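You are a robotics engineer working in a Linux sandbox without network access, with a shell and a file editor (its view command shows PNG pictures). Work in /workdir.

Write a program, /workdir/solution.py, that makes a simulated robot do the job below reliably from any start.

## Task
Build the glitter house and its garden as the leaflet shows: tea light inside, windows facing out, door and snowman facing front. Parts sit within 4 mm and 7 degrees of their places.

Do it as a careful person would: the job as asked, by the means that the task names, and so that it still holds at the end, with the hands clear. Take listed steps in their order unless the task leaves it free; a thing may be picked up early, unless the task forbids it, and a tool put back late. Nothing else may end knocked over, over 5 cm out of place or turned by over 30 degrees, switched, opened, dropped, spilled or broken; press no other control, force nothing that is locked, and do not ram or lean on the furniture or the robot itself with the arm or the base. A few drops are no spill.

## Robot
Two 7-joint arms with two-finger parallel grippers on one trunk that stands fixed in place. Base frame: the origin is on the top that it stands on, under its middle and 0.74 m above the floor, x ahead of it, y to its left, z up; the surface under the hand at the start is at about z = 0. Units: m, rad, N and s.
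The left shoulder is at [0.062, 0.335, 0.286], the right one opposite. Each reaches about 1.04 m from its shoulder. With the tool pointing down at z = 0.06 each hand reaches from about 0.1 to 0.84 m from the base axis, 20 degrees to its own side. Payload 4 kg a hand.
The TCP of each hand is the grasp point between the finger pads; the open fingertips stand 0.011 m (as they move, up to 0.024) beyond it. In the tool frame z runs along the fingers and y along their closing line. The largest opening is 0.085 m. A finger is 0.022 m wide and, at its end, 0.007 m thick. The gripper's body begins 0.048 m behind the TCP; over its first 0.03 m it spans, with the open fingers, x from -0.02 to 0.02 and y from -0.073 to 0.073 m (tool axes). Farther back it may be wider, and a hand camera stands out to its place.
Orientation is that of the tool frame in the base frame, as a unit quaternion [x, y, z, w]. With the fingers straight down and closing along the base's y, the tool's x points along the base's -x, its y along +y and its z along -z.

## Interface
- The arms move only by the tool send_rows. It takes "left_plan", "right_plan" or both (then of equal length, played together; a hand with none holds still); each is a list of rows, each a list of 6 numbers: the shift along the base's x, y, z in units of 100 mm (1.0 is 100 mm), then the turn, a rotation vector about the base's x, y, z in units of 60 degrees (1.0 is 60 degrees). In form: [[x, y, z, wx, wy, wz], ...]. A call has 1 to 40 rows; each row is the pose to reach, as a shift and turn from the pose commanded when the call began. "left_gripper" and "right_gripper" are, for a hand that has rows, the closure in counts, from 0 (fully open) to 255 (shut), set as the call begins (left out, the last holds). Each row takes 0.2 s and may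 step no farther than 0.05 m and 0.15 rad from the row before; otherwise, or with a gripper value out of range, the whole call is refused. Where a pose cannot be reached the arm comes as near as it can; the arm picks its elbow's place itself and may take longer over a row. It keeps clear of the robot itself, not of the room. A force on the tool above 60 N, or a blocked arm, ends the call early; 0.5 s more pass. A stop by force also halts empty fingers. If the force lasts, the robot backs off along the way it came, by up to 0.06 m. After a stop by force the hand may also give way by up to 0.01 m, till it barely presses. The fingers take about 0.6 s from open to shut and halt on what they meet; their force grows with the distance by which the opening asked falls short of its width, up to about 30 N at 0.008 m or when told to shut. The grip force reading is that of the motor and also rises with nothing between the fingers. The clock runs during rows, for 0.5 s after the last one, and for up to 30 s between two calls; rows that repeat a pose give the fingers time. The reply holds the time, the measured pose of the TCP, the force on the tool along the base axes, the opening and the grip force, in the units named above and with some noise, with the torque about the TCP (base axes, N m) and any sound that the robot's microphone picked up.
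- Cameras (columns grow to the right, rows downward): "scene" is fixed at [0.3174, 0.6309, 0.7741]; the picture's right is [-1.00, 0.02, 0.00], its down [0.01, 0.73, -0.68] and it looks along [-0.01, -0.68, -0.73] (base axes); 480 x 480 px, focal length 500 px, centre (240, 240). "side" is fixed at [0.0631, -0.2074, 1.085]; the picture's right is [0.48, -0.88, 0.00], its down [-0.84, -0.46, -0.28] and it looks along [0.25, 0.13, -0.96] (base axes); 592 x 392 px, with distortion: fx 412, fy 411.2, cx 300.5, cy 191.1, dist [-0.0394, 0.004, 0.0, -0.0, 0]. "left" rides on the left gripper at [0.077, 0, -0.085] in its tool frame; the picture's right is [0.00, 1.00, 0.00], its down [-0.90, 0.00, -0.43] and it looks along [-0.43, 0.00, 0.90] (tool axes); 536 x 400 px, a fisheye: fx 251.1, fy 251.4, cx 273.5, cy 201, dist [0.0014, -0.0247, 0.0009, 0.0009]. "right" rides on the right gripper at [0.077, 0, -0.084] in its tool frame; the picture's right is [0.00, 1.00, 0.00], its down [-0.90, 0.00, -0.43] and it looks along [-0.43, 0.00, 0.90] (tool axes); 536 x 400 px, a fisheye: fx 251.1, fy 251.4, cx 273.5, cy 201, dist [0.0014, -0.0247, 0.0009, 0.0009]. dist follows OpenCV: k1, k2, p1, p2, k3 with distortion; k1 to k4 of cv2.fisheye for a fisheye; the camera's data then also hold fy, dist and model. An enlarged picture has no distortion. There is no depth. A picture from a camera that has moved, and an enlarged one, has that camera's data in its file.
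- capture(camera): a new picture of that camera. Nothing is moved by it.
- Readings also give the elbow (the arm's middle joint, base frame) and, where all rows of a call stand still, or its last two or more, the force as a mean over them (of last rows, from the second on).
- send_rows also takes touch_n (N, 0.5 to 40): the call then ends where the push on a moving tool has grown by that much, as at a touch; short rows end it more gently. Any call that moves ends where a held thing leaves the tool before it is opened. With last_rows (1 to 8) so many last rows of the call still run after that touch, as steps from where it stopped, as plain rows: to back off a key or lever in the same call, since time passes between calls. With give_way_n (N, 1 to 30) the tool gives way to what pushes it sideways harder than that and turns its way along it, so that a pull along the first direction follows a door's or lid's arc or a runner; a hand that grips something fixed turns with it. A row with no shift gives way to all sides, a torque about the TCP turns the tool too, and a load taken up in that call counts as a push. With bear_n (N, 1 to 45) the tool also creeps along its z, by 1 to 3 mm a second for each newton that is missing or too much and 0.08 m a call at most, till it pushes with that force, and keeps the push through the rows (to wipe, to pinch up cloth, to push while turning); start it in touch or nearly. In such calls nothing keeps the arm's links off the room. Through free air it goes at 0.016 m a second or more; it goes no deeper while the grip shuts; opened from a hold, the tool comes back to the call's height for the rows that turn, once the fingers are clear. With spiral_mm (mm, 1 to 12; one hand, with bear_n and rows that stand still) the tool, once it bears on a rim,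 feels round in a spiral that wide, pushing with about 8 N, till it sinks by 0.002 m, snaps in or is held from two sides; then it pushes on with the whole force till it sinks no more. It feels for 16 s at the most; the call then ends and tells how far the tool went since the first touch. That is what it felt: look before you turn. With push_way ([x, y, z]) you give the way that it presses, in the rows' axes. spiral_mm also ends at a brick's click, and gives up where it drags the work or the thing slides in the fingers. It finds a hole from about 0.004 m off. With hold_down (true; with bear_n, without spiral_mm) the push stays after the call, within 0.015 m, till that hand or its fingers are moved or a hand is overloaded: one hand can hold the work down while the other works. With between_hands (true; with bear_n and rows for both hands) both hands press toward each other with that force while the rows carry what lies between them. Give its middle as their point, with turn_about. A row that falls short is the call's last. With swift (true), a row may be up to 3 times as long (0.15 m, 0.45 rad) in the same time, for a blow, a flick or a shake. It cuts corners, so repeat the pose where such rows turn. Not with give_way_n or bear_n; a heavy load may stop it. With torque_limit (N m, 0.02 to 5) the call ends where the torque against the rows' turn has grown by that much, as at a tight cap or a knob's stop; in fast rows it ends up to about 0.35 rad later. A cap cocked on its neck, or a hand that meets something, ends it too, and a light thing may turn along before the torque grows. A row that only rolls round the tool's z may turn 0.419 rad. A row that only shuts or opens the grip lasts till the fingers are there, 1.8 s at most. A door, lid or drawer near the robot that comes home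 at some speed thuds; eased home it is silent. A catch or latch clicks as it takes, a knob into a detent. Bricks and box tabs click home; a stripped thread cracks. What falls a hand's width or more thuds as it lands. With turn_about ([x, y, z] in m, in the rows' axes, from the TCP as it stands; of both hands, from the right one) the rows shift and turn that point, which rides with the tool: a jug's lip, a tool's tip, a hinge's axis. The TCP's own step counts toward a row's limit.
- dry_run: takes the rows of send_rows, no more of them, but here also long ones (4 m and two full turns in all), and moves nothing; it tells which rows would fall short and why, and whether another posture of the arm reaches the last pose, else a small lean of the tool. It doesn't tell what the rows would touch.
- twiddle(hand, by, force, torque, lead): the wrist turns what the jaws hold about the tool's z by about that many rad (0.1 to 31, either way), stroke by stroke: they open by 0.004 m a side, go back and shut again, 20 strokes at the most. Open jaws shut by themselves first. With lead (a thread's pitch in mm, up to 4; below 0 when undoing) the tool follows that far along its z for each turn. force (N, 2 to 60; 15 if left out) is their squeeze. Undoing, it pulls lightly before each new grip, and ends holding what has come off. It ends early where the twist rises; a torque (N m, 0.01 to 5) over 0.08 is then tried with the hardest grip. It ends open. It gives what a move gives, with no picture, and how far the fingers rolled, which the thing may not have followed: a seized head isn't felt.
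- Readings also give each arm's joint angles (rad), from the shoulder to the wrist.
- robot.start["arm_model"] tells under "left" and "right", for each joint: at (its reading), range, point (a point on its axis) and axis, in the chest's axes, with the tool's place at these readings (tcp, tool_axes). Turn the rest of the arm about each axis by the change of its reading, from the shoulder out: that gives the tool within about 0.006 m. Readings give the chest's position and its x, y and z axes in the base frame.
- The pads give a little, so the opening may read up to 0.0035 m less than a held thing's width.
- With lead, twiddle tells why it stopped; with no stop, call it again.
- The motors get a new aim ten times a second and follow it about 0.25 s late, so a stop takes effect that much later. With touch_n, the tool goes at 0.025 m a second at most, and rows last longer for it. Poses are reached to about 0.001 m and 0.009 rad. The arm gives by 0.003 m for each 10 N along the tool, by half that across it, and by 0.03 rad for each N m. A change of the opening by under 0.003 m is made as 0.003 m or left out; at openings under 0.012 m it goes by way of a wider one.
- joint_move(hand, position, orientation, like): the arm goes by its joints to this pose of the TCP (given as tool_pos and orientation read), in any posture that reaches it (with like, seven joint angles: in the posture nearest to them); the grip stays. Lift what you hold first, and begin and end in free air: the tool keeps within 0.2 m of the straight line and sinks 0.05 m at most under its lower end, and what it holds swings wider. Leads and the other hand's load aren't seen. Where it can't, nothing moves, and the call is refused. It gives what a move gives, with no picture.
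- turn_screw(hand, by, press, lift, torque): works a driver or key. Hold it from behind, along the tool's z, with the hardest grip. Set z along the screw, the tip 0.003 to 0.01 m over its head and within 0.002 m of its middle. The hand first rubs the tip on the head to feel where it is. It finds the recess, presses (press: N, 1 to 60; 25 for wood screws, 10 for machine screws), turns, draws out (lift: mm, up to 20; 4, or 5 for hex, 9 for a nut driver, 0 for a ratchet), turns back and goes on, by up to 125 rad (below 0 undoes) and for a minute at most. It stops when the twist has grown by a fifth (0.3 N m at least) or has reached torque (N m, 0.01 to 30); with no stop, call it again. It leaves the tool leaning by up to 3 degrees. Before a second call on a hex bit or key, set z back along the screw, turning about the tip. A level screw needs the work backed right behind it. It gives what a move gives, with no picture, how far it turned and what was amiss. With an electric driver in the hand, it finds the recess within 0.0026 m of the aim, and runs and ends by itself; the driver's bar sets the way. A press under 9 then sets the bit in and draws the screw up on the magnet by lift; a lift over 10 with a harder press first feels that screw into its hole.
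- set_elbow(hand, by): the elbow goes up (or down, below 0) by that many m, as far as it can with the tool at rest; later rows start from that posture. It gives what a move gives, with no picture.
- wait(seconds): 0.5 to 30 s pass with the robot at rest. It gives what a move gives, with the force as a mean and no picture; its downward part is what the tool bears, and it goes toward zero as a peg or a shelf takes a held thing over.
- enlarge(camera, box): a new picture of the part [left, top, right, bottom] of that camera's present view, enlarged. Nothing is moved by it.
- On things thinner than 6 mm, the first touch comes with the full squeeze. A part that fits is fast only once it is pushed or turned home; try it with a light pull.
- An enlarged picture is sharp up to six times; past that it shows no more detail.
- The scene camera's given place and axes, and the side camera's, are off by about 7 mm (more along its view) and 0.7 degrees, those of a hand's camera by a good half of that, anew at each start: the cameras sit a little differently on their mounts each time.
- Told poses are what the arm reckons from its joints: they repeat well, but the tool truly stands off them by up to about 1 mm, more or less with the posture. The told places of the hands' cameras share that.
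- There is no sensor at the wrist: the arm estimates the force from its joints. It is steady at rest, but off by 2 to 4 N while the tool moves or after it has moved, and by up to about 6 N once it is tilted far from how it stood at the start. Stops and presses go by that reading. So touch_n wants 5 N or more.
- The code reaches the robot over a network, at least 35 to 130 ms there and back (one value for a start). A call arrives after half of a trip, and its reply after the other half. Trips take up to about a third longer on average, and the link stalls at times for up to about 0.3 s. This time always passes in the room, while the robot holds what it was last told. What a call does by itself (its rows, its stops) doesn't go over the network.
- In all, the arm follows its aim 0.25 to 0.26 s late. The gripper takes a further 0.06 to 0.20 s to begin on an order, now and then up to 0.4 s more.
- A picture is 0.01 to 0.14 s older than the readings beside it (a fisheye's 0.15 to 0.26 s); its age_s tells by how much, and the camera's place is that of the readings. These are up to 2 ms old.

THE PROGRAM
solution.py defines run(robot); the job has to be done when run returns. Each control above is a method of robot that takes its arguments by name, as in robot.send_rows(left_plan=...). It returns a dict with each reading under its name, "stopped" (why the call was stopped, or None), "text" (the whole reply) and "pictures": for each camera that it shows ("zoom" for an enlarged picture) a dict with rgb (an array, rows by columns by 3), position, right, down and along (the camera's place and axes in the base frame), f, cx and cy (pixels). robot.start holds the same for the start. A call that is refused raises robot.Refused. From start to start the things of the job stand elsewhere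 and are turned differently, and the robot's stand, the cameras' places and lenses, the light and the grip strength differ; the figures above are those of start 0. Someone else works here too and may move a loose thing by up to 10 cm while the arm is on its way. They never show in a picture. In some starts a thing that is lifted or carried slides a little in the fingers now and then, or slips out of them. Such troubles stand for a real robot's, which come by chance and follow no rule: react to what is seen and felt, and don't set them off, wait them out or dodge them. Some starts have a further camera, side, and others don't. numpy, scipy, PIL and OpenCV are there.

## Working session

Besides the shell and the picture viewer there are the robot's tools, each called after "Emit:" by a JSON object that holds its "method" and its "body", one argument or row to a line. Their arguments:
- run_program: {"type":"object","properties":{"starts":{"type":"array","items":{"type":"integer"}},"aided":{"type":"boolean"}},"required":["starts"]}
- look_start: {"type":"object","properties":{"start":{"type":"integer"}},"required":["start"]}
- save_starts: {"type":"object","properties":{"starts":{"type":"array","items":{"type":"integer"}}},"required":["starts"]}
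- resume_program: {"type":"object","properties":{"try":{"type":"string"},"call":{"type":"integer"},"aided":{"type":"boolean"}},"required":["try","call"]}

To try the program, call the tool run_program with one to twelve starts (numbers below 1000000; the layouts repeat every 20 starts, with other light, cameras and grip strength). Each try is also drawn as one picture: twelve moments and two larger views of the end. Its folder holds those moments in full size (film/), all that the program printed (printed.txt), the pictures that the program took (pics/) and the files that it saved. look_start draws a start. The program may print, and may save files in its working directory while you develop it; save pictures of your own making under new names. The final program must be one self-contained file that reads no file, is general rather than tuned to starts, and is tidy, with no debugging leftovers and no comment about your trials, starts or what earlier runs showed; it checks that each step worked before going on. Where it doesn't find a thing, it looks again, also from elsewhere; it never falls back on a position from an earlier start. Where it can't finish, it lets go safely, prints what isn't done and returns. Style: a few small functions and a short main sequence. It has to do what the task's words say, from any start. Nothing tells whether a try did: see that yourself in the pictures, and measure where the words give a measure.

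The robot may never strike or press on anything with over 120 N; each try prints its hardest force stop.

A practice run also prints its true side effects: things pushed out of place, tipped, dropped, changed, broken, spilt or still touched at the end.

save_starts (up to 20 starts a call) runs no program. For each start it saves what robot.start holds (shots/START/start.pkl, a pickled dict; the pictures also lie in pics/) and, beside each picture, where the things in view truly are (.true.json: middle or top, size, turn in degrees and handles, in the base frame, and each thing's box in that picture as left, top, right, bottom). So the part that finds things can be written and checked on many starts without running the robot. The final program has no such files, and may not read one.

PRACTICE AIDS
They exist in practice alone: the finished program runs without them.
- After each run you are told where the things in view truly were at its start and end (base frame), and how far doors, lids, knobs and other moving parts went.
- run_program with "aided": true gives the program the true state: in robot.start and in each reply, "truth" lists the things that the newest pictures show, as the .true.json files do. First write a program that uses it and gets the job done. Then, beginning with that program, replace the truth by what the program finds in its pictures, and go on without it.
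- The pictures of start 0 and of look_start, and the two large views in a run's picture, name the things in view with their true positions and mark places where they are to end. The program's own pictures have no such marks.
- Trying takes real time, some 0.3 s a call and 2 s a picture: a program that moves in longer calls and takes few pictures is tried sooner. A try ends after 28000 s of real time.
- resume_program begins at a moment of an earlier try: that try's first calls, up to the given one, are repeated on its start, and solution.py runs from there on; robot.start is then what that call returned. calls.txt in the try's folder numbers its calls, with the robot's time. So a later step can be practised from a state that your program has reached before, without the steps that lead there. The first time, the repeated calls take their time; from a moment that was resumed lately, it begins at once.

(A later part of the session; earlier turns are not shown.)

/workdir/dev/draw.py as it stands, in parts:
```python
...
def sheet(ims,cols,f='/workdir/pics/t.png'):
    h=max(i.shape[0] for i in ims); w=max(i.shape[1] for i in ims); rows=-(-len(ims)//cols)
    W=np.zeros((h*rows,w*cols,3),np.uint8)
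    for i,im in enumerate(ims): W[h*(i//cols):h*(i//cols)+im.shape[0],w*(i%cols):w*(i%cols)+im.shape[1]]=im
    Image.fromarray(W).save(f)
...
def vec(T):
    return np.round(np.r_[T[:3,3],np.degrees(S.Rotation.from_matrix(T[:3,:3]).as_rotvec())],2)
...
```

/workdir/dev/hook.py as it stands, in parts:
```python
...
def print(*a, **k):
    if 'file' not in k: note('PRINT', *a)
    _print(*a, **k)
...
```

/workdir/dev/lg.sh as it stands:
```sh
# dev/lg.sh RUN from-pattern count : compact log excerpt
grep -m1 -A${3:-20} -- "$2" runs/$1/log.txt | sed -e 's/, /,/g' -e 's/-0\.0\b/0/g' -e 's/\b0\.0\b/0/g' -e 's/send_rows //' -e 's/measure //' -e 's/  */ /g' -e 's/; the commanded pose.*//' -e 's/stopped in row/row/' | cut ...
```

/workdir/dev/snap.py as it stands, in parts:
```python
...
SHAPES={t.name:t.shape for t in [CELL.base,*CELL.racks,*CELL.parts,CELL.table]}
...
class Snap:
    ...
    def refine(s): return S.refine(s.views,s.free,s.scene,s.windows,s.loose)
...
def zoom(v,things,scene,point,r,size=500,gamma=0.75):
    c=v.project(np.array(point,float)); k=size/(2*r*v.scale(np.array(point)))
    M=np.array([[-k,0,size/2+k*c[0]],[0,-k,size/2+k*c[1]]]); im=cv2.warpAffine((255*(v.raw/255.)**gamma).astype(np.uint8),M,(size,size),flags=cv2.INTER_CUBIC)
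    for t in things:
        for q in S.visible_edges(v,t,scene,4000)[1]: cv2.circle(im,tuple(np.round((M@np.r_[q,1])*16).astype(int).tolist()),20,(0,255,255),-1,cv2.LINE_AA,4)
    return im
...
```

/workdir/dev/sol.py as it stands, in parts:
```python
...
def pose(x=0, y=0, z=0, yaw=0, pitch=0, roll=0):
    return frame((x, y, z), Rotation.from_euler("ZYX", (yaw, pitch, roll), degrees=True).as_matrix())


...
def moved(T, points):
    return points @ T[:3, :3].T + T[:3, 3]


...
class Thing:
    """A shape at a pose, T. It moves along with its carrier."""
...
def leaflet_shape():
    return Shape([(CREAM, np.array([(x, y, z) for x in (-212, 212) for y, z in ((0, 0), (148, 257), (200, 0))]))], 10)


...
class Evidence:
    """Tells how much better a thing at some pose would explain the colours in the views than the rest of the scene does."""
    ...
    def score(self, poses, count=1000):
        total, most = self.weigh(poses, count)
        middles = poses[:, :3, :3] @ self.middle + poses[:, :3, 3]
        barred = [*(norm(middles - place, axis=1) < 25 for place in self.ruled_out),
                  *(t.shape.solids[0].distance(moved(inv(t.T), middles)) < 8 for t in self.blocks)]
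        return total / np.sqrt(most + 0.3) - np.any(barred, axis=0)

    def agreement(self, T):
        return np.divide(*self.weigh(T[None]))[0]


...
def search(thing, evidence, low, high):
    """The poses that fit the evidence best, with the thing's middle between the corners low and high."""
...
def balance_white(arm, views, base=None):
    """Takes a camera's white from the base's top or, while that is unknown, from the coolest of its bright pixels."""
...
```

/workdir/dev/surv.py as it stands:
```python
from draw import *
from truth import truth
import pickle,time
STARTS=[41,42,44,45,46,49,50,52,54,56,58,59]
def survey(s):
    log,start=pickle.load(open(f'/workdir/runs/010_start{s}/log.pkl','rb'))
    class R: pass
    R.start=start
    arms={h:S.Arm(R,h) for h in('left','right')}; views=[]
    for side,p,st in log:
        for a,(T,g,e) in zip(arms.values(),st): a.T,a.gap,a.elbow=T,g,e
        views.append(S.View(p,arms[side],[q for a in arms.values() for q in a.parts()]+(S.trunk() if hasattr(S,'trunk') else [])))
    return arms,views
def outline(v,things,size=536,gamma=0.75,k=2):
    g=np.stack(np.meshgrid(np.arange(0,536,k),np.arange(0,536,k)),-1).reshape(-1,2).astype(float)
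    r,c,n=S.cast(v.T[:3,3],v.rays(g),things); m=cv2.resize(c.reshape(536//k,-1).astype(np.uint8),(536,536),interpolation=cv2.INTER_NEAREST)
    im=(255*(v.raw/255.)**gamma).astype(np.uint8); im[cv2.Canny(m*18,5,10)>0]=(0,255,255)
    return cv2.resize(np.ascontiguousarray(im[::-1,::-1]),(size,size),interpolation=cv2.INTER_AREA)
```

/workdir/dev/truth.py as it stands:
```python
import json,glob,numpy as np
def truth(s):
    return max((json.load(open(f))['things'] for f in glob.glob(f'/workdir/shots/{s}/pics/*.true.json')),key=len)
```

```bash
cd /workdir/dev; cat > z.py <<'E'
from snap import *
import glob,time
for run in sorted(glob.glob('/workdir/runs/015_*')):
    run=run.split('/')[-1]; s=Snap(run,2); b=s.by['base']; t0=time.time()
    if run.endswith('36'): b.T=S.pose(252,80,0,-93)
    T0=b.T
    ev=S.Evidence(b,s.views,s.scene); P=S.search(b,ev,*S.TABLE_TOP); sc=ev.score(P)
    print(run,'true',vec(T0)[[0,1,5]],ev.score(T0[None]).round(2),round(ev.agreement(T0),2),[(vec(T)[:2].round().tolist(),round(float(q),2)) for T,q in list(zip(P,sc))[::2]],round(time.time()-t0))
E
OMP_NUM_THREADS=1 python3 z.py; grep -h "calibrate" ../runs/015*/log.txt | cut -c1-60 | awk 'NR%2==0'
```

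```text
015_start21 true [316.21 -50.79 -81.46] [1.02] 0.6 [([317.0, -50.0], 1.02), ([317.0, -51.0], 1.01), ([538.0, -74.0], 0.63), ([542.0, 23.0], 0.6), ([541.0, 43.0], 0.58), ([547.0, 38.0], 0.57)] 5
015_start23 true [370.04  -1.25 -90.88] [1.04] 0.64 [([370.0, -1.0], 1.04), ([370.0, -2.0], 1.03), ([462.0, 3.0], 0.54), ([460.0, 1.0], 0.53), ([441.0, 2.0], 0.52), ([590.0, -80.0], 0.52)] 5
015_start25 true [350.9   15.98 -99.84] [1.03] 0.62 [([351.0, 16.0], 1.03), ([352.0, 16.0], 1.03), ([578.0, -37.0], 0.55), ([580.0, -29.0], 0.54), ([575.0, 56.0], 0.5), ([576.0, 29.0], 0.49)] 5
015_start28 true [346.75  44.29 -81.44] [1.06] 0.63 [([347.0, 43.0], 1.06), ([347.0, 44.0], 1.06), ([581.0, -30.0], 0.56), ([580.0, 68.0], 0.54), ([582.0, 66.0], 0.53), ([593.0, 2.0], 0.52)] 5
015_start36 true [252.  80. -93.] [0.66] 0.39 [([493.0, 74.0], 0.8), ([489.0, 68.0], 0.8), ([498.0, 196.0], 0.71), ([530.0, 78.0], 0.7), ([524.0, 88.0], 0.7), ([249.0, 77.0], 0.69)] 5
015_start37 true [275.78  32.84 -93.95] [0.97] 0.56 [([276.0, 33.0], 0.97), ([274.0, 34.0], 0.96), ([521.0, 5.0], 0.73), ([523.0, 20.0], 0.72), ([538.0, 35.0], 0.66), ([531.0, 110.0], 0.59)] 5
015_start38 true [526.56  82.77 -95.2 ] [0.77] 0.68 [([526.0, 82.0], 0.77), ([530.0, 84.0], 0.75), ([251.0, 80.0], 0.69), ([542.0, 194.0], 0.62), ([543.0, 205.0], 0.61), ([579.0, 132.0], 0.57)] 4
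015_start39 true [ 257.19   -6.81 -100.04] [1.] 0.58 [([258.0, -7.0], 1.01), ([257.0, -7.0], 1.0), ([480.0, -81.0], 0.73), ([486.0, -82.0], 0.73), ([477.0, -96.0], 0.72), ([491.0, -30.0], 0.7)] 5
  51   73.5 #2 calibrate base 0.82 d[-0.1, -0.2, 0.0, 0.0, 0
  51   85.4 #2 calibrate base 0.74 d[0.1, -0.0, 0.0, 0.0, 0.
  51   86.5 #2 calibrate base 0.79 d[-0.5, -0.1, 0.0, 0.0, 0
  51   82.2 #2 calibrate base 0.94 d[0.0, -0.0, 0.0, 0.0, 0.
  51   77.6 #2 calibrate base 0.35 d[0.1, 0.0, 0.0, 0.0, 0.0
  51   81.5 #2 calibrate base 0.77 d[-0.3, -0.0, 0.0, 0.0, 0
  51   84.7 #2 calibrate base 0.37 d[0.1, 0.1, 0.0, 0.0, 0.0
  51   82.7 #2 calibrate base 0.80 d[0.0, -0.1, 0.0, 0.0, 0.
```

```bash
cd /workdir/dev; cat > z.py <<'E'
from snap import *
import glob,time
from multiprocessing import Pool
from surv import survey,STARTS
def one(run):
    if isinstance(run,int): views=survey(run)[1]
    else: views=Snap(run,2).views
    arms={v.arm for v in views}
    for a in arms: S.balance_white(a,[v for v in views if v.arm is a])
    l=S.Thing('leaflet',S.leaflet_shape()); ev=S.Evidence(l,views,[l]); l.T=S.search(l,ev,*S.TABLE_TOP)[0]; la=ev.agreement(l.T)
    b=S.Thing('base',SHAPES['base']); ev=S.Evidence(b,views,[l,b]); P=S.search(b,ev,*S.TABLE_TOP); sc=ev.score(P); b.T=P[0]
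    k=next((k for k in range(len(P)) if S.norm(P[k]-P[0])>60),-1)
    return f"{run} leaflet {vec(l.T)[[0,1,5]].round()} {la:.2f} base {vec(b.T)[[0,1,5]].round()} {sc[0]:.2f} {ev.agreement(b.T):.2f} next {vec(P[k])[:2].round()} {sc[k]:.2f}"
with Pool(2) as p: print(*p.map(one,[r.split('/')[-1] for r in sorted(glob.glob('/workdir/runs/015_*'))]+STARTS),sep='\n')
E
OMP_NUM_THREADS=1 python3 z.py
```

```text
015_start21 leaflet [453. -31. -88.] 0.72 base [317. -51. -82.] 1.00 0.58 next [367. -33.] 0.31
015_start23 leaflet [486. -27. -85.] 0.66 base [368.  -1. -91.] 1.03 0.64 next [391. 119.] 0.21
015_start25 leaflet [492.  -0. -85.] 0.68 base [ 351.   16. -100.] 1.02 0.61 next [390. 134.] 0.23
015_start28 leaflet [498.   3. -86.] 0.73 base [347.  44. -81.] 1.06 0.63 next [415.  40.] 0.23
015_start36 leaflet [402. 124. -92.] 0.72 base [250.  78. -93.] 0.64 0.38 next [ 295. -618.] -0.00
015_start37 leaflet [445.  56. -91.] 0.74 base [276.  33. -94.] 0.95 0.55 next [259. 100.] 0.33
015_start38 leaflet [449. 143. -91.] 0.73 base [249.  81. -93.] 0.65 0.38 next [ 302. -616.] 0.04
015_start39 leaflet [399. -31. -93.] 0.71 base [ 257.   -7. -100.] 0.96 0.56 next [215.  59.] 0.27
41 leaflet [454. -30. -87.] 0.70 base [319. -51. -80.] 0.93 0.58 next [ 341. -110.] 0.43
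42 leaflet [492.   6. -87.] 0.69 base [327.   3. -79.] 0.95 0.59 next [352. -78.] 0.30
44 leaflet [482.   4. -88.] 0.67 base [333.  -1. -85.] 0.98 0.61 next [326.  88.] 0.29
45 leaflet [488.   8. -87.] 0.65 base [ 351.   16. -100.] 0.92 0.59 next [382. 103.] 0.29
46 leaflet [490. -10. -85.] 0.65 base [324.   8. -90.] 0.87 0.54 next [324. 153.] 0.15
49 leaflet [495. -84. -94.] 0.60 base [ 307. -108.  -76.] 0.71 0.44 next [ 327. -168.] 0.35
50 leaflet [500.  -5. -89.] 0.69 base [320. -20. -89.] 0.91 0.56 next [ 320. -101.] 0.37
52 leaflet [491. -10. -99.] 0.66 base [ 330.   -2. -103.] 0.94 0.58 next [335.  61.] 0.39
54 leaflet [463. -99. -86.] 0.67 base [248. -83. -84.] 0.71 0.44 next [232. -17.] 0.19
56 leaflet [395. 144. -96.] 0.68 base [251.  80. -93.] 0.59 0.37 next [ 273. -620.] 0.04
58 leaflet [443. 103. -94.] 0.61 base [252.  81. -92.] 0.73 0.45 next [223. 137.] 0.34
59 leaflet [397. -21. -96.] 0.68 base [ 251.   -8. -100.] 0.76 0.46 next [213.  72.] 0.17
```

```bash
cd /workdir; grep -n "left the tool" runs/015_start39/log.txt | head -2 | cut -c1-100; bash dev/lg.sh 015_start39 "choose snowman body" 42 200
```

```text
329: 937 1524.5   send_rows right gap 0.0 F [-0.6, -0.4, 0.8] z 68.9 stopped in row 5 (right hand): 
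330: 938 1527.3 place RAISED Trouble stopped in row 5 (right hand): the held thing left the tool; th
 925 1498.4 choose snowman body right on base lean 15/15 grip [0,0,29.0]
 928 1506.2 #139 check snowman body 0.96 d[0.5,-1.0,0.3,0.4,0.1,0] true[0.3,1.2,0.7] y114.0/-112 t0/0.5
 932 1512.0 right gap 29.7 F [0.3,-0.4,1.0] z 41.7 
 933 1513.5 pick snowman body
 936 1522.6 #140 check base 0.90 d[0.3,0,0,0,0,0.1] true[-0.9,1.1,-1.3] y-100.0/-100 t0/0.2
 937 1524.5 right gap 0 F [-0.6,-0.4,0.8] z 68.9 row 5 (right hand): the held thing left the tool
 938 1527.3 place RAISED Trouble row 5 (right hand): the held thing left the tool
 938 1527.3 PRINT snowman body: row 5 (right hand): the held thing left the tool
 939 1528.7 right gap 0 F [-1.0,1.1,1.0] z 128.3 
 945 1539.1 spot snowman body 0.19 [366.3,-40.5,1.3,30.3,-23.2,159.7]
 948 1544.7 fit_closely #141 examine snowman body 0.16 1v False col 0.00 [369.0,-53.6,18.3,30.0,103.4,64.2] true[-156.2,145.1,22.7] y0.0/124 t59/99.4
 951 1551.2 fit_closely #142 examine snowman body 0.22 2v False col 0.00 [365.0,-63.6,21.9,78.2,84.4,60.1] true[-154.4,165.9,22.2] y0.0/93 t59/106.8
 951 1551.2 spot snowman body 0.10 [256.6,13.7,34.7,62.6,75.5,72.1]
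 955 1565.9 fit_closely #143 examine snowman body 0 1v False col 0.00 [256.7,13.9,34.8,62.6,75.5,72.1] true[-47.0,86.1,2.0] y0.0/97 t59/89.5
 958 1572.3 fit_closely #144 examine snowman body 0.38 2v False col 0.00 [256.6,13.7,34.1,62.6,75.4,72.1] true[-46.9,86.3,2.7] y0.0/97 t59/89.4
 958 1572.3 spot snowman body 0.06 [254.5,-26.1,21.6,19.8,28.2,-54.8]
 961 1580.3 fit_closely #145 examine snowman body 0.36 1v False col 0.00 [255.6,-28.1,33.7,86.5,17.7,17.9] true[-31.1,153.7,2.4] y0.0/23 t59/87.8
 968 1599.1 fit_closely #146 examine snowman body 0.39 2v False col 0.22 [254.1,-26.8,23.8,19.7,27.8,-54.9] true[-26.0,141.7,-7.4] y0.0/-55 t59/32.8
 993 1638.4 joint_move left gap 85.1 F [-0.8,2.8,-0.6] z 330.1 
1014 1662.6 spot snowman body 0.19 [612.0,-134.8,13.7,35.6,-109.4,-119.1]
1017 1675.4 fit_closely #147 examine snowman body 0 1v False col 0.00 [612.0,-134.8,13.7,35.6,-109.4,-119.1] true[-366.5,216.2,22.1] y0.0/-152 t59/87.1
1021 1689.1 fit_closely #148 examine snowman body 0 2v False col 0.00 [612.0,-134.8,13.7,35.6,-109.4,-119.1] true[-366.5,216.2,22.1] y0.0/-152 t59/87.1
1021 1689.1 spot snowman body 0.06 [63.4,-525.6,25.7,107.4,59.1,53.7]
1024 1697.9 fit_closely #149 examine snowman body 0.01 1v False col 0.15 [75.5,-537.2,17.0,83.8,55.0,57.9] true[135.3,647.8,21.8] y0.0/71 t59/94.4
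1027 1705.0 fit_closely #150 examine snowman body 0.15 2v False col 0.00 [89.0,-549.8,2.8,-17.0,21.9,-49.1] true[134.2,650.4,12.3] y0.0/-53 t59/26.9
1027 1705.0 spot snowman body 0.11 [272.3,-25.1,30.9,72.4,50.4,72.0]
1030 1717.0 fit_closely #151 examine snowman body 0.54 1v False col 0.00 [307.7,-55.1,34.4,31.5,-108.7,-109.8] true[-60.7,137.3,2.3] y0.0/-148 t59/89.5
1035 1725.5 fit_closely #152 examine snowman body 0.62 2v False col 0.00 [299.3,-42.5,20.6,5.2,-8.5,-61.9] true[-61.2,145.5,-7.7] y0.0/-62 t59/9.5
1035 1725.5 find_again RAISED Trouble the snowman body is nowhere to be seen
1035 1725.5 PRINT snowman body: the snowman body is nowhere to be seen
1045 1742.2 spot snowman body 0.07 [222.9,-27.1,20.6,-2.6,12.5,93.6]
1048 1746.7 fit_closely #153 examine snowman body 0.25 1v False col 0.69 [251.8,-20.1,47.6,110.7,-35.9,-19.2] true[-5.8,141.7,-0.1] y0.0/-34 t59/115.4
1052 1756.6 fit_closely #154 examine snowman body 0.31 2v False col 0.00 [224.0,9.5,33.4,84.8,30.8,29.1] true[-5.3,112.7,3.2] y0.0/38 t59/89.0
1052 1756.6 spot snowman body 0.03 [227.0,-147.4,32.6,103.1,-22.9,-9.6]
1055 1763.8 fit_closely #155 examine snowman body 0.12 1v False col 0.00 [227.4,-147.1,32.7,103.0,-23.6,-10.6] true[14.8,272.2,10.8] y0.0/-22 t59/105.4
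1061 1777.9 fit_closely #156 examine snowman body 0.29 2v False col 0.00 [232.2,-141.0,18.6,89.0,2.5,0.2] true[1.0,268.5,18.0] y0.0/2 t59/89.1
1061 1777.9 spot snowman body 0.05 [259.0,-9.9,32.6,27.9,104.8,113.5]
1064 1786.5 fit_closely #157 examine snowman body 0.48 1v False col 0.95 [293.6,7.7,37.7,78.0,-67.1,-64.0] true[-35.4,98.0,1.6] y0.0/-84 t59/95.4
1069 1800.1 fit_closely #158 examine snowman body 0.54 2v False col 0.95 [293.7,5.5,35.5,74.8,-65.1,-66.2] true[-35.3,99.9,2.2] y0.0/-84 t59/91.7
1093 1836.4 joint_move left gap 85.1 F [-0.9,3.5,-1.8] z 330.2 
1114 1860.8 spot snowman body 0.40 [611.7,96.3,13.6,9.3,110.6,113.1]
1117 1873.1 joint_move right gap 85.1 F [-1.8,0.1,0.4] z 330.1 
1120 1876.0 fit_closely #159 examine snowman body 0.06 1v False col 0.00 [629.8,110.0,8.1,-7.0,-102.3,-135.7] true[-394.9,-30.5,22.0] y0.0/-175 t59/73.8
```

```bash
cd /workdir/dev; cat > z.py <<'E'
from snap import *
ims=[]
for k in (141,153,158):
    s=Snap('015_start39',k); print([ (q['centre'],q['tilt'],q['size']) for q in s.d['truth'] if 'body' in q['name']], vec(s.by['base'].T))
import glob,re
fs=sorted(glob.glob('/workdir/runs/015_start39/pics/*_zoom.png'),key=lambda f:int(f.split('/')[-1].split('_')[0]))
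fs=[f for f in fs if 934<int(f.split('/')[-1].split('_')[0])<946 or 1036<int(f.split('/')[-1].split('_')[0])<1046]; print(fs)
sheet([cv2.resize(np.array(Image.open(f).convert('RGB'))[::-1,::-1],(500,500)) for f in fs],3)
E
OMP_NUM_THREADS=1 python3 z.py
```

```text
[([0.234, 0.103, 0.037], 59, [0.03, 0.03, 0.049])] [ 255.94   -7.13    1.41    0.07   -0.24 -100.19]
[([0.234, 0.103, 0.037], 59, [0.03, 0.03, 0.049])] [ 255.94   -7.13    1.41    0.07   -0.24 -100.19]
[([0.234, 0.103, 0.037], 59, [0.03, 0.03, 0.049])] [ 255.94   -7.13    1.41    0.07   -0.24 -100.19]
['/workdir/runs/015_start39/pics/936_zoom.png', '/workdir/runs/015_start39/pics/941_zoom.png', '/workdir/runs/015_start39/pics/942_zoom.png', '/workdir/runs/015_start39/pics/1037_zoom.png', '/workdir/runs/015_start39/pics/1040_zoom.png', '/workdir/runs/015_start39/pics/1043_zoom.png']
```

View /workdir/pics/t.png

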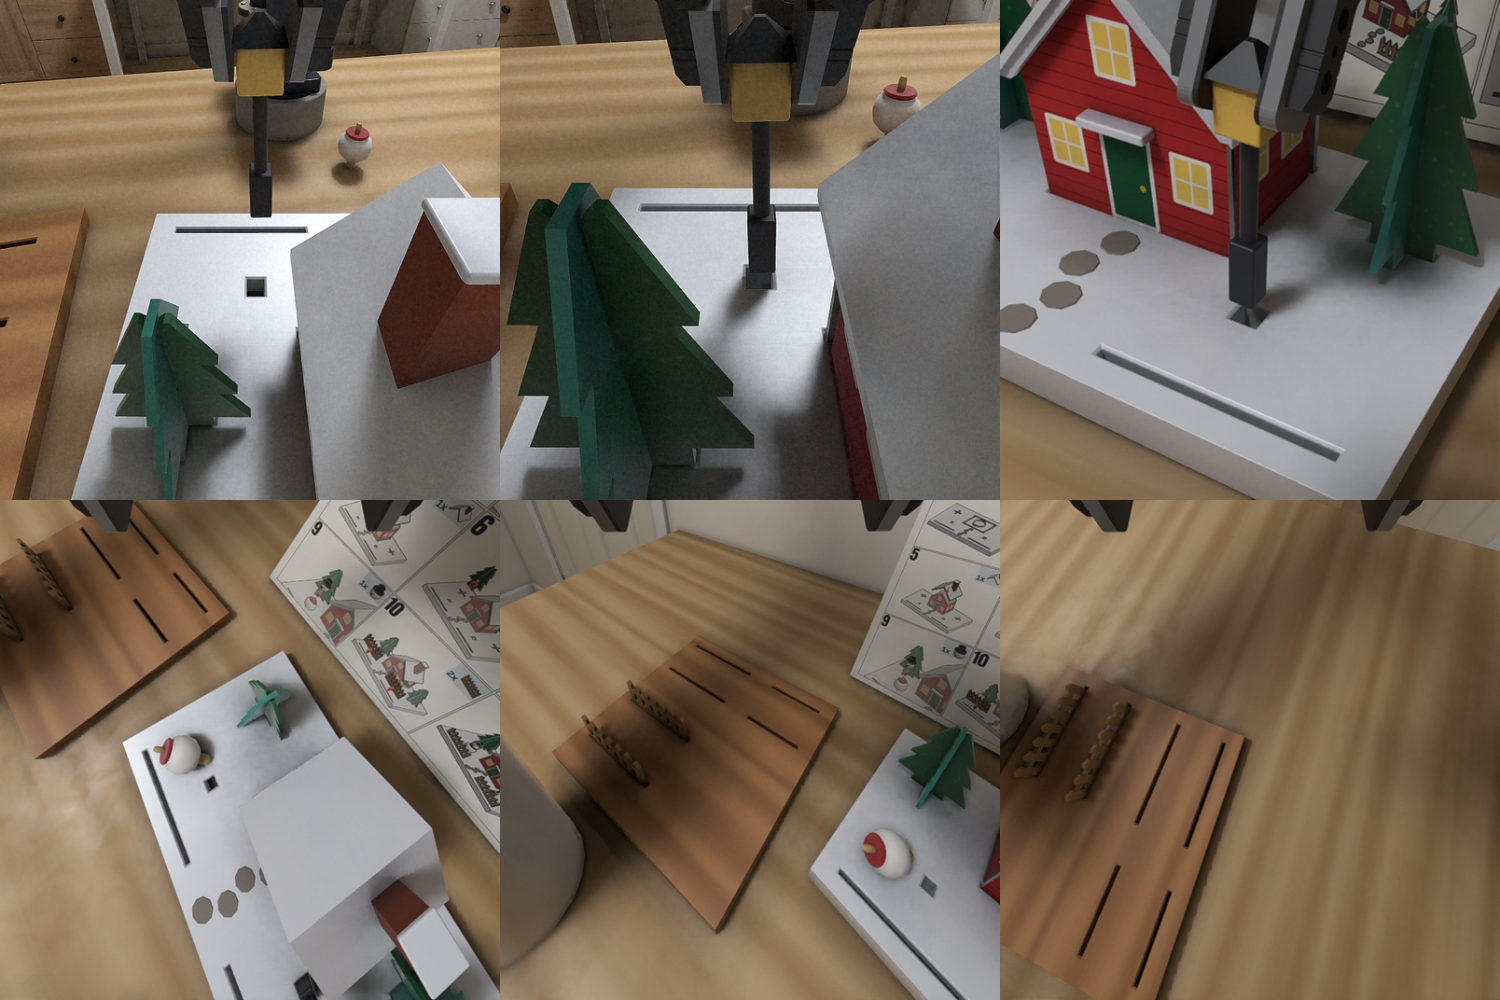

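```bash
cd /workdir; cat dev/exp7.py; grep -n "SHORT" runs/015_*/log.txt | cut -c6-150 | head -24
```

```text
def _lower(self, part, plan, height, target):
    arm, rng, tally = plan.arm, np.random.default_rng(1), {}
    if target > 0: return _old_lower(self, part, plan, height, target)
    def helix(r, h0, h1, n, per=6): return [(h, r * pose(yaw=360 / per * j)[:2, 0]) for j, h in enumerate(np.linspace(h0, h1, n))]
    Z = (0, 0)
    variants = {'plain15': ([(13, Z), (10, Z)], 15), 'ring1.2': ([(13, Z), (11.4, Z)] + helix(1.2, 11.4, 11.0, 12), 15),
                'helix1.2': (helix(1.2, 13.8, 10.2, 18), 15), 'helix1.8': (helix(1.8, 13.8, 10.2, 18), 15), 'cone': ([(h, d * (1 + (h - 10.2) / 3)) for h, d in helix(0.9, 13.8, 10.2, 24)], 15)}
    for k in range(12):
        off = 0.9 * pose(yaw=k * 150)[:2, 0] * (0.6 + 0.4 * (k % 3)) + (-0.4, 0.4)
        for name, (steps, touch) in variants.items():
            b0, l0 = plan.support.T, part.local; self.measure(part, plan); S = plan.support.T
            note('AFTER base', v6(inv(b0) @ S)[:2], v6(inv(b0) @ S)[5], 'part', v6(inv(l0) @ part.local))
            def at(h, d=Z): return S @ pose(z=h) @ plan.seat @ pose(off[0] + d[0], off[1] + d[1]) @ inv(part.local)
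            st = arm.follow([at(height), at(16)] + [at(*s) for s in steps] + [at(9.5), at(7)], touch_n=touch)
            w = v6(inv(S @ plan.seat) @ part.T); tally.setdefault(name, []).append(not st and w[2] < 8)
            note('TRY', np.round(off, 1), name, bool(st), w)
            arm.go(arm.line(arm.T, shifted(arm.T, UP * (height - w[2])), 6))
    note('TALLY', {r: ''.join('+' if v else '-' for v in t) for r, t in tally.items()})
    raise Stuck('done')
_old_lower = Builder.lower; Builder.lower = _lower
Builder.finish = lambda *a: None
015_start25/log.txt:196: 540 1037.3   SHORT [ 1.7 -1.1  5.9] 0.6 [ 31.  22.  -2. 103.   1.  56.  65.] 13
015_start25/log.txt:215: 581 1140.1   SHORT [ 1.1 -3.   2. ] 1.8 [  31.   20.  -26.   95.    9.   66. -110.] 13
015_start25/log.txt:216: 584 1144.5   SHORT [-1.6  3.1 -2.1] 2.0 [ 23.  23. -51. 100.  14.  75. -37.] 17
015_start25/log.txt:228: 620 1241.9   SHORT [-1.3  0.7 -6.1] 0.6 [ 30.  22.  -3. 104.   1.  53.  65.] 4
015_start25/log.txt:240: 658 1366.8   SHORT [ 0.3 -2.8  2.9] 2.2 [  33.   19.  -23.   95.    8.   65. -109.] 13
015_start25/log.txt:241: 661 1371.2   SHORT [-0.9  3.  -2.8] 1.8 [ 26.  22. -47. 100.  12.  74. -35.] 17
015_start28/log.txt:69: 175  313.3   SHORT [0.7 2.4 6. ] 0.4 [ 21.  29. -34. 107.  21.  50.  16.] 6
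015_start28/log.txt:70: 176  316.0   SHORT [-0.5 -2.1 -5.9] 0.4 [ 19.  25. -36. 103.  17.  58.  19.] 11
015_start28/log.txt:76: 182  322.6   SHORT [0.6 1.3 5.3] 0.7 [ 22.  28. -33. 108.  21.  50.  16.] 6
015_start28/log.txt:79: 188  335.6   SHORT [-0.5 -1.  -4.7] 0.3 [ 26.  31. -32. 102.  21.  58.  14.] 3
```

```bash
cd /workdir; awk '$2>845' runs/015_start25/log.txt | head -48 | sed -e 's/, /,/g' -e 's/-0\.0\b/0/g' -e 's/\b0\.0\b/0/g' -e 's/send_rows //' -e 's/measure //' -e 's/  */ /g' -e 's/; the commanded pose.*//' -e 's/stopped in row/row/' | cut -c1-170
```

```text
 452 858.7 fit_closely #65 examine left green tree half 0.94 2v True col 0.90 [252.9,-226.8,6.3,0,0.2,90.2] true[0,-0.4,-0.3] y-90.0/90 t0/0.2
 452 858.7 find_again left green tree half
 456 870.9 choose left green tree half left on base lean 0/0 grip [0,0,83.0]
 460 878.8 #66 check tree rack 0.39 | left green tree half 0.77 d[1.6,1.2,0.1,0,0,0.5] true[1.2,-1.9,-0.4] y-90.0/91 t0/0.2
 460 878.8 #66 check!WIDE tree rack 0.39 | left green tree half 0.77 d[1.6,1.2,0.1,0,0,0.5] true[1.2,-1.9,-0.4] y-90.0/91 t0/0.2
 460 878.8 pick RAISED Lost left green tree half
 469 895.0 spot tree rack 0.30 [337.8,-294.8,0,0,0,-90.3]
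 472 899.6 fit_closely #67 examine tree rack 0.13 1v True col 0.96 [337.7,-294.7,0,0,0,-89.9] 
 475 906.7 fit_closely #68 examine tree rack 0.24 2v True col 0.87 [337.9,-294.4,0,0,0,-89.9] 
 475 906.7 find_again tree rack
 481 919.5 spot left green tree half 0.72 [253.3,-226.1,6.0,0,0,-89.9]
 484 925.4 fit_closely #69 examine left green tree half 0.91 1v True col 0.90 [253.3,-226.5,5.9,-0.1,-0.2,-89.8] true[-0.3,-0.7,0.1] y-90.0/-90 t0/0.2
 490 942.6 fit_closely #70 examine left green tree half 0.93 2v True col 0.91 [253.0,-226.8,6.4,0,0.2,90.1] true[-0.1,-0.3,-0.4] y-90.0/90 t0/0.2
 490 942.6 find_again left green tree half
 494 955.0 choose left green tree half left on base lean 0/0 grip [0,0,83.0]
 498 964.4 #71 check tree rack 0.44 | left green tree half 0.82 d[1.6,0.9,0.1,-0.2,-0.1,0] true[1.0,-1.8,-0.4] y-90.0/90 t0/0.1
 502 970.4 left gap 2.9 F [2.9,0.3,-0.6] z 102.7 
 503 972.1 pick left green tree half
 507 980.6 #72 check base 0.91 d[1.2,0,0,0,0,0.1] true[0.6,1.4,-0.6] y-99.0/-99 t0/0.1
 513 993.5 #73 base 0.95 true[0.4,1.2,-0.8] | left green tree half 0.84 d[-0.5,0,0.1,0,-0.2,0] true[0,0.4,0.3] y82.0/-98 t0/0.3 seat[-0.7,-0.6,20.0,-0.1,-0.2,0.4]
 516 998.6 left gap 2.9 F [-0.2,-1.5,1.0] z 103.8 
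 517 1000.1 left gap 2.9 F [-0.2,-1.3,1.1] z 103.9 
 519 1000.1 #74 base 0.94 true[0,1.3,-0.8] | left green tree half 0.84 d[-0.2,0,0,0,0,0] true[0,1.3,0.4] y81.0/-99 t0/0.2 seat[-0.4,0.4,-0.1,0.2,0.2,-0.1]
 519 1000.1 lower 20->-0.3
 523 1004.3 #75 base 0.92 true[-0.2,1.2,-0.8] | left green tree half 0.76 d[0,-2.6,-0.5,0.6,0,-4.4] true[1.0,0.8,-0.1] y81.0/-103 t2/0.8 seat[-0.3,-2.4,-0.7,0.8,0.1,-4.6]
 523 1004.3 place left green tree half
 529 1018.6 choose left green tree half left on base lean 1/0 grip [0,0,83.0]
 533 1026.2 #76 check left green tree half 0.91 d[-0.4,2.1,0.2,1.7,-0.5,3.4] true[0.4,0.1,-0.3] y81.0/-100 t2/2.5
 537 1032.1 left gap 3.2 F [2.5,-0.3,0] z 103.2 
 538 1033.8 pick left green tree half
 540 1037.3 SHORT [ 1.7 -1.1 5.9] 0.6 [ 31. 22. -2. 103. 1. 56. 65.] 13
 540 1037.3 left gap 2.9 F [-0.6,0.3,10.8] z 190.0 ['heard: thud']
 540 1037.3 place RAISED Trouble the arm fell short
 540 1037.3 PRINT left green tree half: the arm fell short
 541 1038.8 left gap 2.9 F [-0.8,0.3,10.8] z 190.0 
 542 1038.8 choose left green tree half left on base lean 0/0 grip [0,0,83.0]
 545 1042.0 #77 check base 0.19 d[0,-2.4,0,0,0,0.4] true[15.1,91.9,9.2] y-96.0/-98 t4/0.1
 545 1042.0 #77 check!WIDE base 0.18 d[-0.3,-2.5,0,0,0,0.7] true[15.2,91.5,9.2] y-96.0/-98 t4/0.1
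 545 1042.0 place RAISED Lost base
 546 1043.8 left gap 2.9 F [0.4,0.8,13.2] z 184.9 
 553 1056.0 spot base 0.25 [379.0,112.5,0,0,0,-103.7]
 556 1062.0 fit_closely #78 examine base 0.28 1v False col 0.39 [380.2,101.4,0,0,0,-103.1] true[-14.2,4.6,10.1] y-96.0/-103 t4/0
 560 1077.4 fit_closely #79 examine base 0.4 2v False col 0.20 [372.0,115.4,0,0,0,-98.1] true[-6.0,-9.4,10.1] y-96.0/-98 t4/0
 560 1077.4 spot base 0.17 [392.8,133.4,0,0,0,-112.6]
 563 1087.7 fit_closely #80 examine base 0.19 1v False col 0.33 [375.8,117.0,0,0,0,-103.5] true[-9.8,-11.0,10.1] y-96.0/-104 t4/0
 567 1101.9 fit_closely #81 examine base 0.25 2v False col 0.14 [379.5,119.1,0,0,0,-99.7] true[-13.5,-13.1,10.1] y-96.0/-100 t4/0
 567 1101.9 spot base 0.12 [351.1,122.2,0,0,0,-93.0]
 570 1111.2 fit_closely #82 examine base 0.29 1v False col 0.59 [366.5,109.0,0,0,0,-94.1] true[-0.5,-3.0,10.1] y-96.0/-94 t4/0
```

```bash
cd /workdir; grep -h -o "the commanded pose.*" runs/0{11,12,13,15}*/log.txt | cut -c1-200 | sort | uniq -c | sort -rn | head -5; grep -h -o "stopped in row [0-9]* ([a-z]* hand): .*" runs/0{11,12,13,15}*/log.txt | sed 's/stopped in row [0-9]* ([a-z]* hand): //; s/[0-9.]\+/N/g' | cut -c1-200 | sort | uniq -c | sort -rn | head; tail -3 runs/015_start25/calls.txt | cut -c1-300; cat dev/catch.py | head -20
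```

```text
    362 the commanded pose now lies on the row's line, as far along as the tool got 
      6 the commanded pose is now the measured one
      2 the commanded pose is now the measured one 
      1 the commanded pose is now the measured one ['heard: thud']
    362 the force on the tool changed by as much as was asked; the commanded pose now lies on the row's line, as far along as the tool got 
      4 the held thing left the tool; the commanded pose is now the measured one
      2 the arm was blocked (hand on something outside); the commanded pose is now the measured one
      1 the held thing left the tool; the commanded pose is now the measured one ['heard: thud']
      1 the held thing left the tool; the commanded pose is now the measured one 
      1 the arm was blocked (hand on something outside); the commanded pose is now the measured one 
706 1507.8 s send_rows
707 1508.1 s dry_run
708 1511.2 s send_rows
import re,sys,glob,collections
tot=collections.Counter(); 
for f in sorted(glob.glob(f'/workdir/runs/{sys.argv[1]}*/log.txt')):
    L=open(f).read().split('\n'); out=[]; prev=None; touch=None
    for l in L:
        m=re.search(r'measure.*\| ([a-z ]+) [01]\.\d\d d.*seat\[(.*)\]',l)
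        if m:
            v=[float(x) for x in m.group(2).split(',')]; name=m.group(1); short=name.split()[-1] if 'tree' not in name else name.split()[1]
            if touch is not None and prev and prev[0]==name and v[2]<17:
                ok=v[2]<2.5; tot[short,ok]+=1
                if not ok: out.append(f"{short}({v[0]},{v[1]},h{v[2]})")
            prev=(name,v); touch=None
        elif 'send_rows' in l and ' gap ' in l and prev and prev[1][2]>4: touch=l
    print(f[-19:-8],' '.join(out))
print({k:(tot[k,True],tot[k,False]) for k in dict.fromkeys(a for a,_ in tot)})
```

```bash
cd /workdir; awk '$2>296 && $2<345' runs/015_start28/log.txt | sed -e 's/, /,/g' -e 's/-0\.0\b/0/g' -e 's/\b0\.0\b/0/g' -e 's/send_rows //' -e 's/measure //' -e 's/  */ /g' -e 's/; the commanded pose.*//' -e 's/stopped in row/row/' | cut -c1-190; grep -h "install" runs/015_start39/log.txt | cut -c1-80
```

```text
 166 299.2 #24 check wall rack 0.65 | door wall 0.96 d[-0.4,-0.4,0.1,-0.1,0,0.1] true[1.0,-1.0,0.3] y-95.0/-95 t0/0.1
 170 304.8 left gap 2.7 F [1.0,2.0,2.5] z 118.3 
 171 306.4 pick door wall
 174 311.2 #25 check base 0.82 d[0.1,0,0,0,0,0] true[0.5,-0.8,-0.8] y-81.0/-81 t0/0
 175 313.3 SHORT [0.7 2.4 6. ] 0.4 [ 21. 29. -34. 107. 21. 50. 16.] 6
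 176 316.0 SHORT [-0.5 -2.1 -5.9] 0.4 [ 19. 25. -36. 103. 17. 58. 19.] 11
 176 316.0 place RAISED Trouble the arm fell short
 176 316.0 PRINT door wall: the arm fell short
 177 317.4 left gap 2.7 F [0.1,1.4,1.2] z 194.0 
 178 317.4 choose door wall left on base lean 0/0 grip [0,0,99.0]
 181 320.7 #26 check base 0.78 d[-0.1,0,0,0,0,0] true[0.6,-0.9,-0.8] y-81.0/-81 t0/0
 182 322.6 SHORT [0.6 1.3 5.3] 0.7 [ 22. 28. -33. 108. 21. 50. 16.] 6
 187 333.2 #27 base 0.82 true[-0.1,-1.2,-0.7] | door wall 0.30 d[1.7,0,-0.5,0,-0.2,0] true[0.3,-4.2,-15.1] y-81.0/-81 t5/0.6 seat[-0.1,1.0,24.9,0.5,0.2,0.2]
 187 333.2 #27 measure!WIDE base 0.87 true[-0.6,-1.6,-1.1] | door wall 0.84 d[9.6,0,-15.1,0,-5.4,0] true[-0.2,-1.8,-0.3] y-81.0/-81 t5/4.9 seat[7.9,0.6,9.8,0.5,-4.9,0.1]
 188 335.6 SHORT [-0.5 -1. -4.7] 0.3 [ 26. 31. -32. 102. 21. 58. 14.] 3
 191 336.5 #28 base 0.87 true[0.7,-0.9,-0.9] | door wall 0.84 d[1.1,0,0,0,-0.1,0] true[0.1,-0.6,0.4] y-81.0/-81 t0/0.3 seat[0.8,1.2,20.0,-0.2,-0.2,0.2]
 194 340.7 left gap 2.7 F [0.2,0.8,2.1] z 147.2 row 5 (left hand): the force on the tool changed by as much as was asked
 195 342.0 left gap 2.7 F [0.2,0.7,1.8] z 147.2 
 197 342.0 #29 base 0.88 true[0.4,-1.0,-0.8] | door wall 0.90 d[0,0,0.1,0,-0.1,0] true[0.3,-0.6,-0.1] y-81.0/-81 t0/0.3 seat[0.7,-0.2,11.7,-0.2,-0.3,-0.3]
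 200 343.9 #30 base 0.90 true[0.1,-1.1,-0.5] | door wall 0.85 d[0.1,0,0.1,0,-0.1,0] true[0.5,-1.0,0.1] y-81.0/-81 t0/0.4 seat[0.5,-0.6,20.8,-0.2,-0.3,-0.3]
 116  244.0 install tea light DONE off [0.8, 0.4]
 152  292.5 install back wall DONE off [1.8, 1.3]
 189  353.7 install door wall DONE off [2.6, 1.1]
 227  414.7 install left wall DONE off [1.0, 0.6]
 264  467.7 install right wall DONE off [1.0, 0.2]
 295  509.9 install roof DONE off [1.2, 0.1]
 419  719.0 install left green tree half DONE off [1.0, 0.3]
 456  767.5 install right green tree half DONE off [0.9, 0.3]
 521  847.7 install left teal tree half DONE off [0.2, 0.3]
 567  909.2 install right teal tree half DONE off [0.3, 0.1]
 920 1484.9 install street lamp DONE off [1.4, 0.3]
```

```bash
cd /workdir; for r in 011 012 013 015; do python3 dev/catch.py $r | cut -c1-420 | tail -1; done; python3 dev/catch.py 01 | grep -o "[0-9]*_start[0-9]*\|roof([^)]*)\|teal([^)]*)\|lamp([^)]*)\|body([^)]*)\|head([^)]*)\|light([^)]*)" | tr '\n' ' ' | cut -c1-1800; echo; grep -h "install \(back\|door\) wall" runs/01[1235]*/log.txt | awk '{printf "%s %s%s; ",$4,$8,$9}'
```

```text
{}
{}
{'light': (5, 0), 'wall': (24, 29), 'roof': (6, 2), 'green': (10, 49), 'teal': (8, 1), 'lamp': (3, 45), 'body': (3, 0), 'head': (2, 0), 'fence': (2, 97)}
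{'light': (6, 0), 'wall': (22, 12), 'roof': (5, 3), 'green': (4, 2), 'teal': (2, 2), 'lamp': (1, 2)}
011_start13 011_start15 011_start3 011_start7 012_start1 012_start13 012_start15 012_start3 012_start7 012_start8 013_start1 roof(-0.0,1.2,h4.7) roof(-1.1,0.7,h5.5) 013_start13 013_start3 teal(-0.3,-0.2,h12.4) 013_start7 lamp(0.4,0.3,h11.9) lamp(0.2,-0.3,h11.5) 013_start8 lamp(1.3,-0.6,h12.7) lamp(1.5,-0.5,h12.9) lamp(1.4,-0.8,h13.0) lamp(0.6,0.8,h12.5) lamp(1.4,1.3,h12.9) lamp(1.5,-0.0,h12.9) lamp(-1.6,0.3,h11.7) lamp(2.4,0.8,h13.5) lamp(1.4,0.6,h12.9) lamp(-1.2,-0.5,h12.2) lamp(-0.8,-0.5,h12.4) lamp(-0.3,-0.8,h12.0) lamp(-0.1,1.5,h12.6) lamp(0.6,0.3,h12.4) lamp(2.2,-0.3,h13.5) lamp(1.5,-0.1,h13.0) lamp(-0.6,0.2,h13.1) lamp(1.9,-1.0,h13.4) lamp(1.6,-0.5,h13.1) lamp(0.3,-1.3,h12.9) lamp(0.3,-0.6,h12.4) lamp(-2.0,0.4,h13.0) lamp(0.7,0.9,h12.6) lamp(0.6,-0.9,h12.8) lamp(-0.0,-0.6,h11.5) lamp(1.0,1.2,h11.6) lamp(1.5,-0.6,h11.6) lamp(-2.8,0.9,h10.4) lamp(-0.4,1.2,h11.8) lamp(1.4,-1.4,h8.6) lamp(0.5,-0.6,h7.1) lamp(-0.8,1.3,h10.4) lamp(0.8,0.4,h5.3) lamp(0.0,-0.6,h5.5) lamp(0.1,1.0,h13.7) lamp(1.1,-1.2,h5.0) lamp(-2.9,-0.1,h7.0) lamp(-1.6,0.6,h10.3) lamp(-0.5,-0.0,h11.5) lamp(-0.7,0.2,h13.5) lamp(-0.3,2.6,h13.1) lamp(-0.8,0.2,h15.1) lamp(-2.4,0.9,h16.7) 015_start21 015_start23 015_start25 015_start28 015_start36 015_start37 roof(-0.4,1.8,h4.4) roof(-0.1,0.4,h4.8) roof(-1.3,2.2,h4.8) 015_start38 015_start39 teal(-0.1,1.2,h13.8) teal(0.4,-0.5,h13.2) lamp(1.3,-0.4,h12.5) lamp(0.1,-0.9,h12.0) 016_start21 017_start21 018_start21 019_start21 

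install d[-3.6,0.6,; install d[0.9,-0.2,; install d[-0.5,-0.0,; back [0.5,0.6]; install d[-3.4,-0.6,; back [0.8,0.4]; door [2.4,0.6]; back [1.5,0.3]; door [1.9,2.3]; back [2.2,2.3]; door [2.1,2.1]; back [2.1,0.7]; door [0.8,0.9]; back [1.1,0.7]; door [2.6,0.3]; back [2.8,2.2]; door [1.5,0.6]; back [1.0,0.2]; door [0.8,0.2]; back [1.8,0.5]; door [1.3,0.7]; back [1.7,0.4]; door [1.2,0.9]; back [1.5,0.3]; door [1.4,0.9]; back [1.6,0.5]; back [1.6,0.8]; door [1.3,1.1]; back [1.9,2.2]; door [1.9,1.2]; back [1.1,0.5]; door [2.8,1.1]; back [2.8,1.1]; door [1.1,0.3]; back [1.8,1.3]; door [2.6,1.1]; 
```

```bash
cd /workdir; bash dev/lg.sh 015_start39 "choose street lamp" 40 180 | grep -v "fit_closely\|spot "; grep -c "lamp.*RAISED\|RAISED.*lamp" runs/015_start39/log.txt
```

```text
 572 916.8 choose street lamp right on base lean 30/30 grip [0,0,83.0]
 575 923.1 #92 check tree rack 0.18 | street lamp 0.90 d[2.9,-0.5,0.3,0.3,0,0.2] true[0,0.5,0] y-88.0/-87 t0/0.3
 575 923.1 #92 check!WIDE tree rack 0.17 | street lamp 0.90 d[2.9,-0.5,0.3,0.3,0,0.2] true[0,0.5,0] y-88.0/-87 t0/0.3
 575 923.1 pick RAISED Lost street lamp
 625 1004.6 joint_move left gap 85.1 F [0.7,4.3,-0.7] z 330.0 
 652 1042.8 find_again tree rack
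 664 1066.9 find_again street lamp
 667 1077.4 joint_move right gap 85.1 F [-0.4,-0.4,-0.1] z 329.7 
 668 1077.4 choose street lamp right on base lean 30/30 grip [0,0,83.0]
 671 1083.9 #103 check tree rack 0.16 | street lamp 0.93 d[-0.5,-0.1,0.3,-0.1,0.3,-0.2] true[0.8,0.7,0.6] y-88.0/93 t0/0.4
 671 1083.9 #103 check!WIDE tree rack 0.17 | street lamp 0.93 d[-0.5,-0.1,0.3,-0.1,0.3,-0.2] true[0.8,0.7,0.6] y-88.0/93 t0/0.4
 671 1083.9 pick RAISED Lost street lamp
 721 1166.2 joint_move left gap 85.1 F [-0.7,3.7,-0.2] z 330.3 
 748 1204.5 find_again tree rack
3
```

```bash
cd /workdir; for r in 015_start37 013_start1; do grep -B1 "place \(back\|door\) wall" runs/$r/log.txt | grep -o "| [a-z]* wall\|seat.*" | tr '\n' ' '; echo; grep "| roof.*seat" runs/$r/log.txt | grep -o "seat.*" | tr -d ' ' | tr '\n' ' '; echo; done; grep -h -B1 "place \(back\|door\) wall" runs/015*/log.txt | grep -o "| [a-z]* wall\|seat.*" | tr -d ' ' | tr '\n' ' '
```

```text
| back wall seat[-0.9, -0.3, -2.7, 0.5, 1.0, -0.2] | door wall seat[0.3, 0.2, -1.1, -0.1, -0.1, -0.2] 
seat[2.0,0.2,14.9,-0.0,0.2,-0.0] seat[-0.4,1.8,4.4,0.4,-0.1,-0.2] seat[0.4,0.0,13.3,-0.4,-0.1,-0.3] seat[-0.1,0.4,4.8,0.3,0.5,-0.2] seat[1.9,0.2,14.1,0.0,0.1,-0.3] seat[-1.5,0.4,14.6,-0.0,0.1,0.2] seat[-1.3,2.2,4.8,0.9,-0.2,-0.5] seat[-0.9,-1.0,14.1,0.1,-0.2,-0.0] seat[-0.2,1.7,-0.0,0.1,-0.2,0.0] seat[-0.0,0.5,-0.8,-0.1,-0.1,0.2] 
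| back wall seat[1.3, 0.3, -2.1, -1.9, -0.2, 0.1] | back wall seat[-1.1, 0.3, -1.6, 2.1, -0.2, -0.5] | door wall seat[0.6, -1.0, -0.8, -0.1, 0.3, -0.5] 
seat[2.9,0.1,11.3,0.1,0.2,0.0] seat[0.9,0.1,13.7,0.0,-0.4,0.5] seat[-0.0,1.2,4.7,0.2,-0.1,-0.1] seat[0.4,1.5,13.8,0.3,-0.3,-0.2] seat[-1.1,0.7,5.5,0.0,0.1,-0.4] seat[-0.6,1.0,13.6,0.2,-0.0,-0.4] seat[0.5,0.1,0.3,-0.0,0.4,0.1] seat[0.0,-0.5,-1.1,-0.0,-0.1,0.3] 
|backwall seat[0.1,0.5,-1.3,-0.4,-0.2,-0.3] |backwall seat[-0.7,0.1,-1.4,0.7,0.2,0.1] |doorwall seat[0.0,0.1,-0.7,1.1,0.0,-0.0] |backwall seat[-1.7,-2.1,1.1,-2.1,0.1,0.5] |doorwall seat[-0.4,0.4,-1.6,1.1,0.3,0.4] |backwall seat[0.2,-0.0,-1.0,0.5,-0.1,0.1] |doorwall seat[-0.6,2.3,-3.0,0.6,-0.0,0.4] |doorwall seat[1.2,1.6,-2.3,1.1,0.2,0.2] |backwall seat[-0.9,-0.3,-2.7,0.5,1.0,-0.2] |doorwall seat[0.3,0.2,-1.1,-0.1,-0.1,-0.2] |backwall seat[-0.3,0.4,-1.5,1.3,0.0,-0.1] |doorwall seat[0.8,1.1,-2.3,1.0,0.2,-0.0] 
```

```bash
cd /workdir; grep "| roof.*seat" runs/015_start37/log.txt | awk '{printf "%s ",$3}'; grep "| roof.*seat" runs/015_start37/log.txt | grep -o "base [0-9.]* true[^|]*\|true[^t]* y-[0-9]" | tr -d ' ' | head -8 | tr '\n' ' '; cd dev; cat > z.py <<'E'
from snap import *
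import re
ks=[int(re.search(r'#(\d+)',l).group(1)) for l in open('../runs/015_start37/log.txt') if re.search(r'\| roof.*seat',l)]
ims=[]
for k in (ks[3],):
    s=Snap('015_start37',k); s.refine(); r=s.by['roof']; B=s.by['base'].T
    for q in s.d['truth']:
        if 'wall' in q['name'] or 'roof' in q['name']: print(q['name'],S.moved(S.inv(B),np.array(q['centre'])*1000).round(1),q['tilt'],q['size'])
    for v in s.views: ims.append(zoom(v,[],s.scene,S.moved(r.T,np.array([0,0,25.])),85,800,0.6))
sheet(ims,2)
E
OMP_NUM_THREADS=1 python3 z.py
```

```text
#44 #45 #46 #47 #48 #49 #50 #51 #52 #53 base0.83true[1.6,0.6,-0.8] true[0.7,0.1,-0.7]y-9 base0.86true[1.6,0.4,-0.9] true[1.2,0.3,-0.2]y-9 base0.85true[1.7,0.4,-0.9] true[1.5,-0.0,-0.1]y-9 base0.84true[1.5,0.4,-0.9] true[1.4,-0.0,-0.5]y-9 door wall [-0.2 -3.5 66. ] 0 [0.09, 0.011, 0.119]
back wall [ 0.7 69.7 66.1] 2 [0.09, 0.003, 0.119]
side wall [-42.9  34.6  42. ] 0 [0.06, 0.003, 0.072]
side wall [42.3 34.5 42.1] 0 [0.06, 0.003, 0.072]
house roof [  0.2  33.6 119. ] 1 [0.104, 0.088, 0.081]
```

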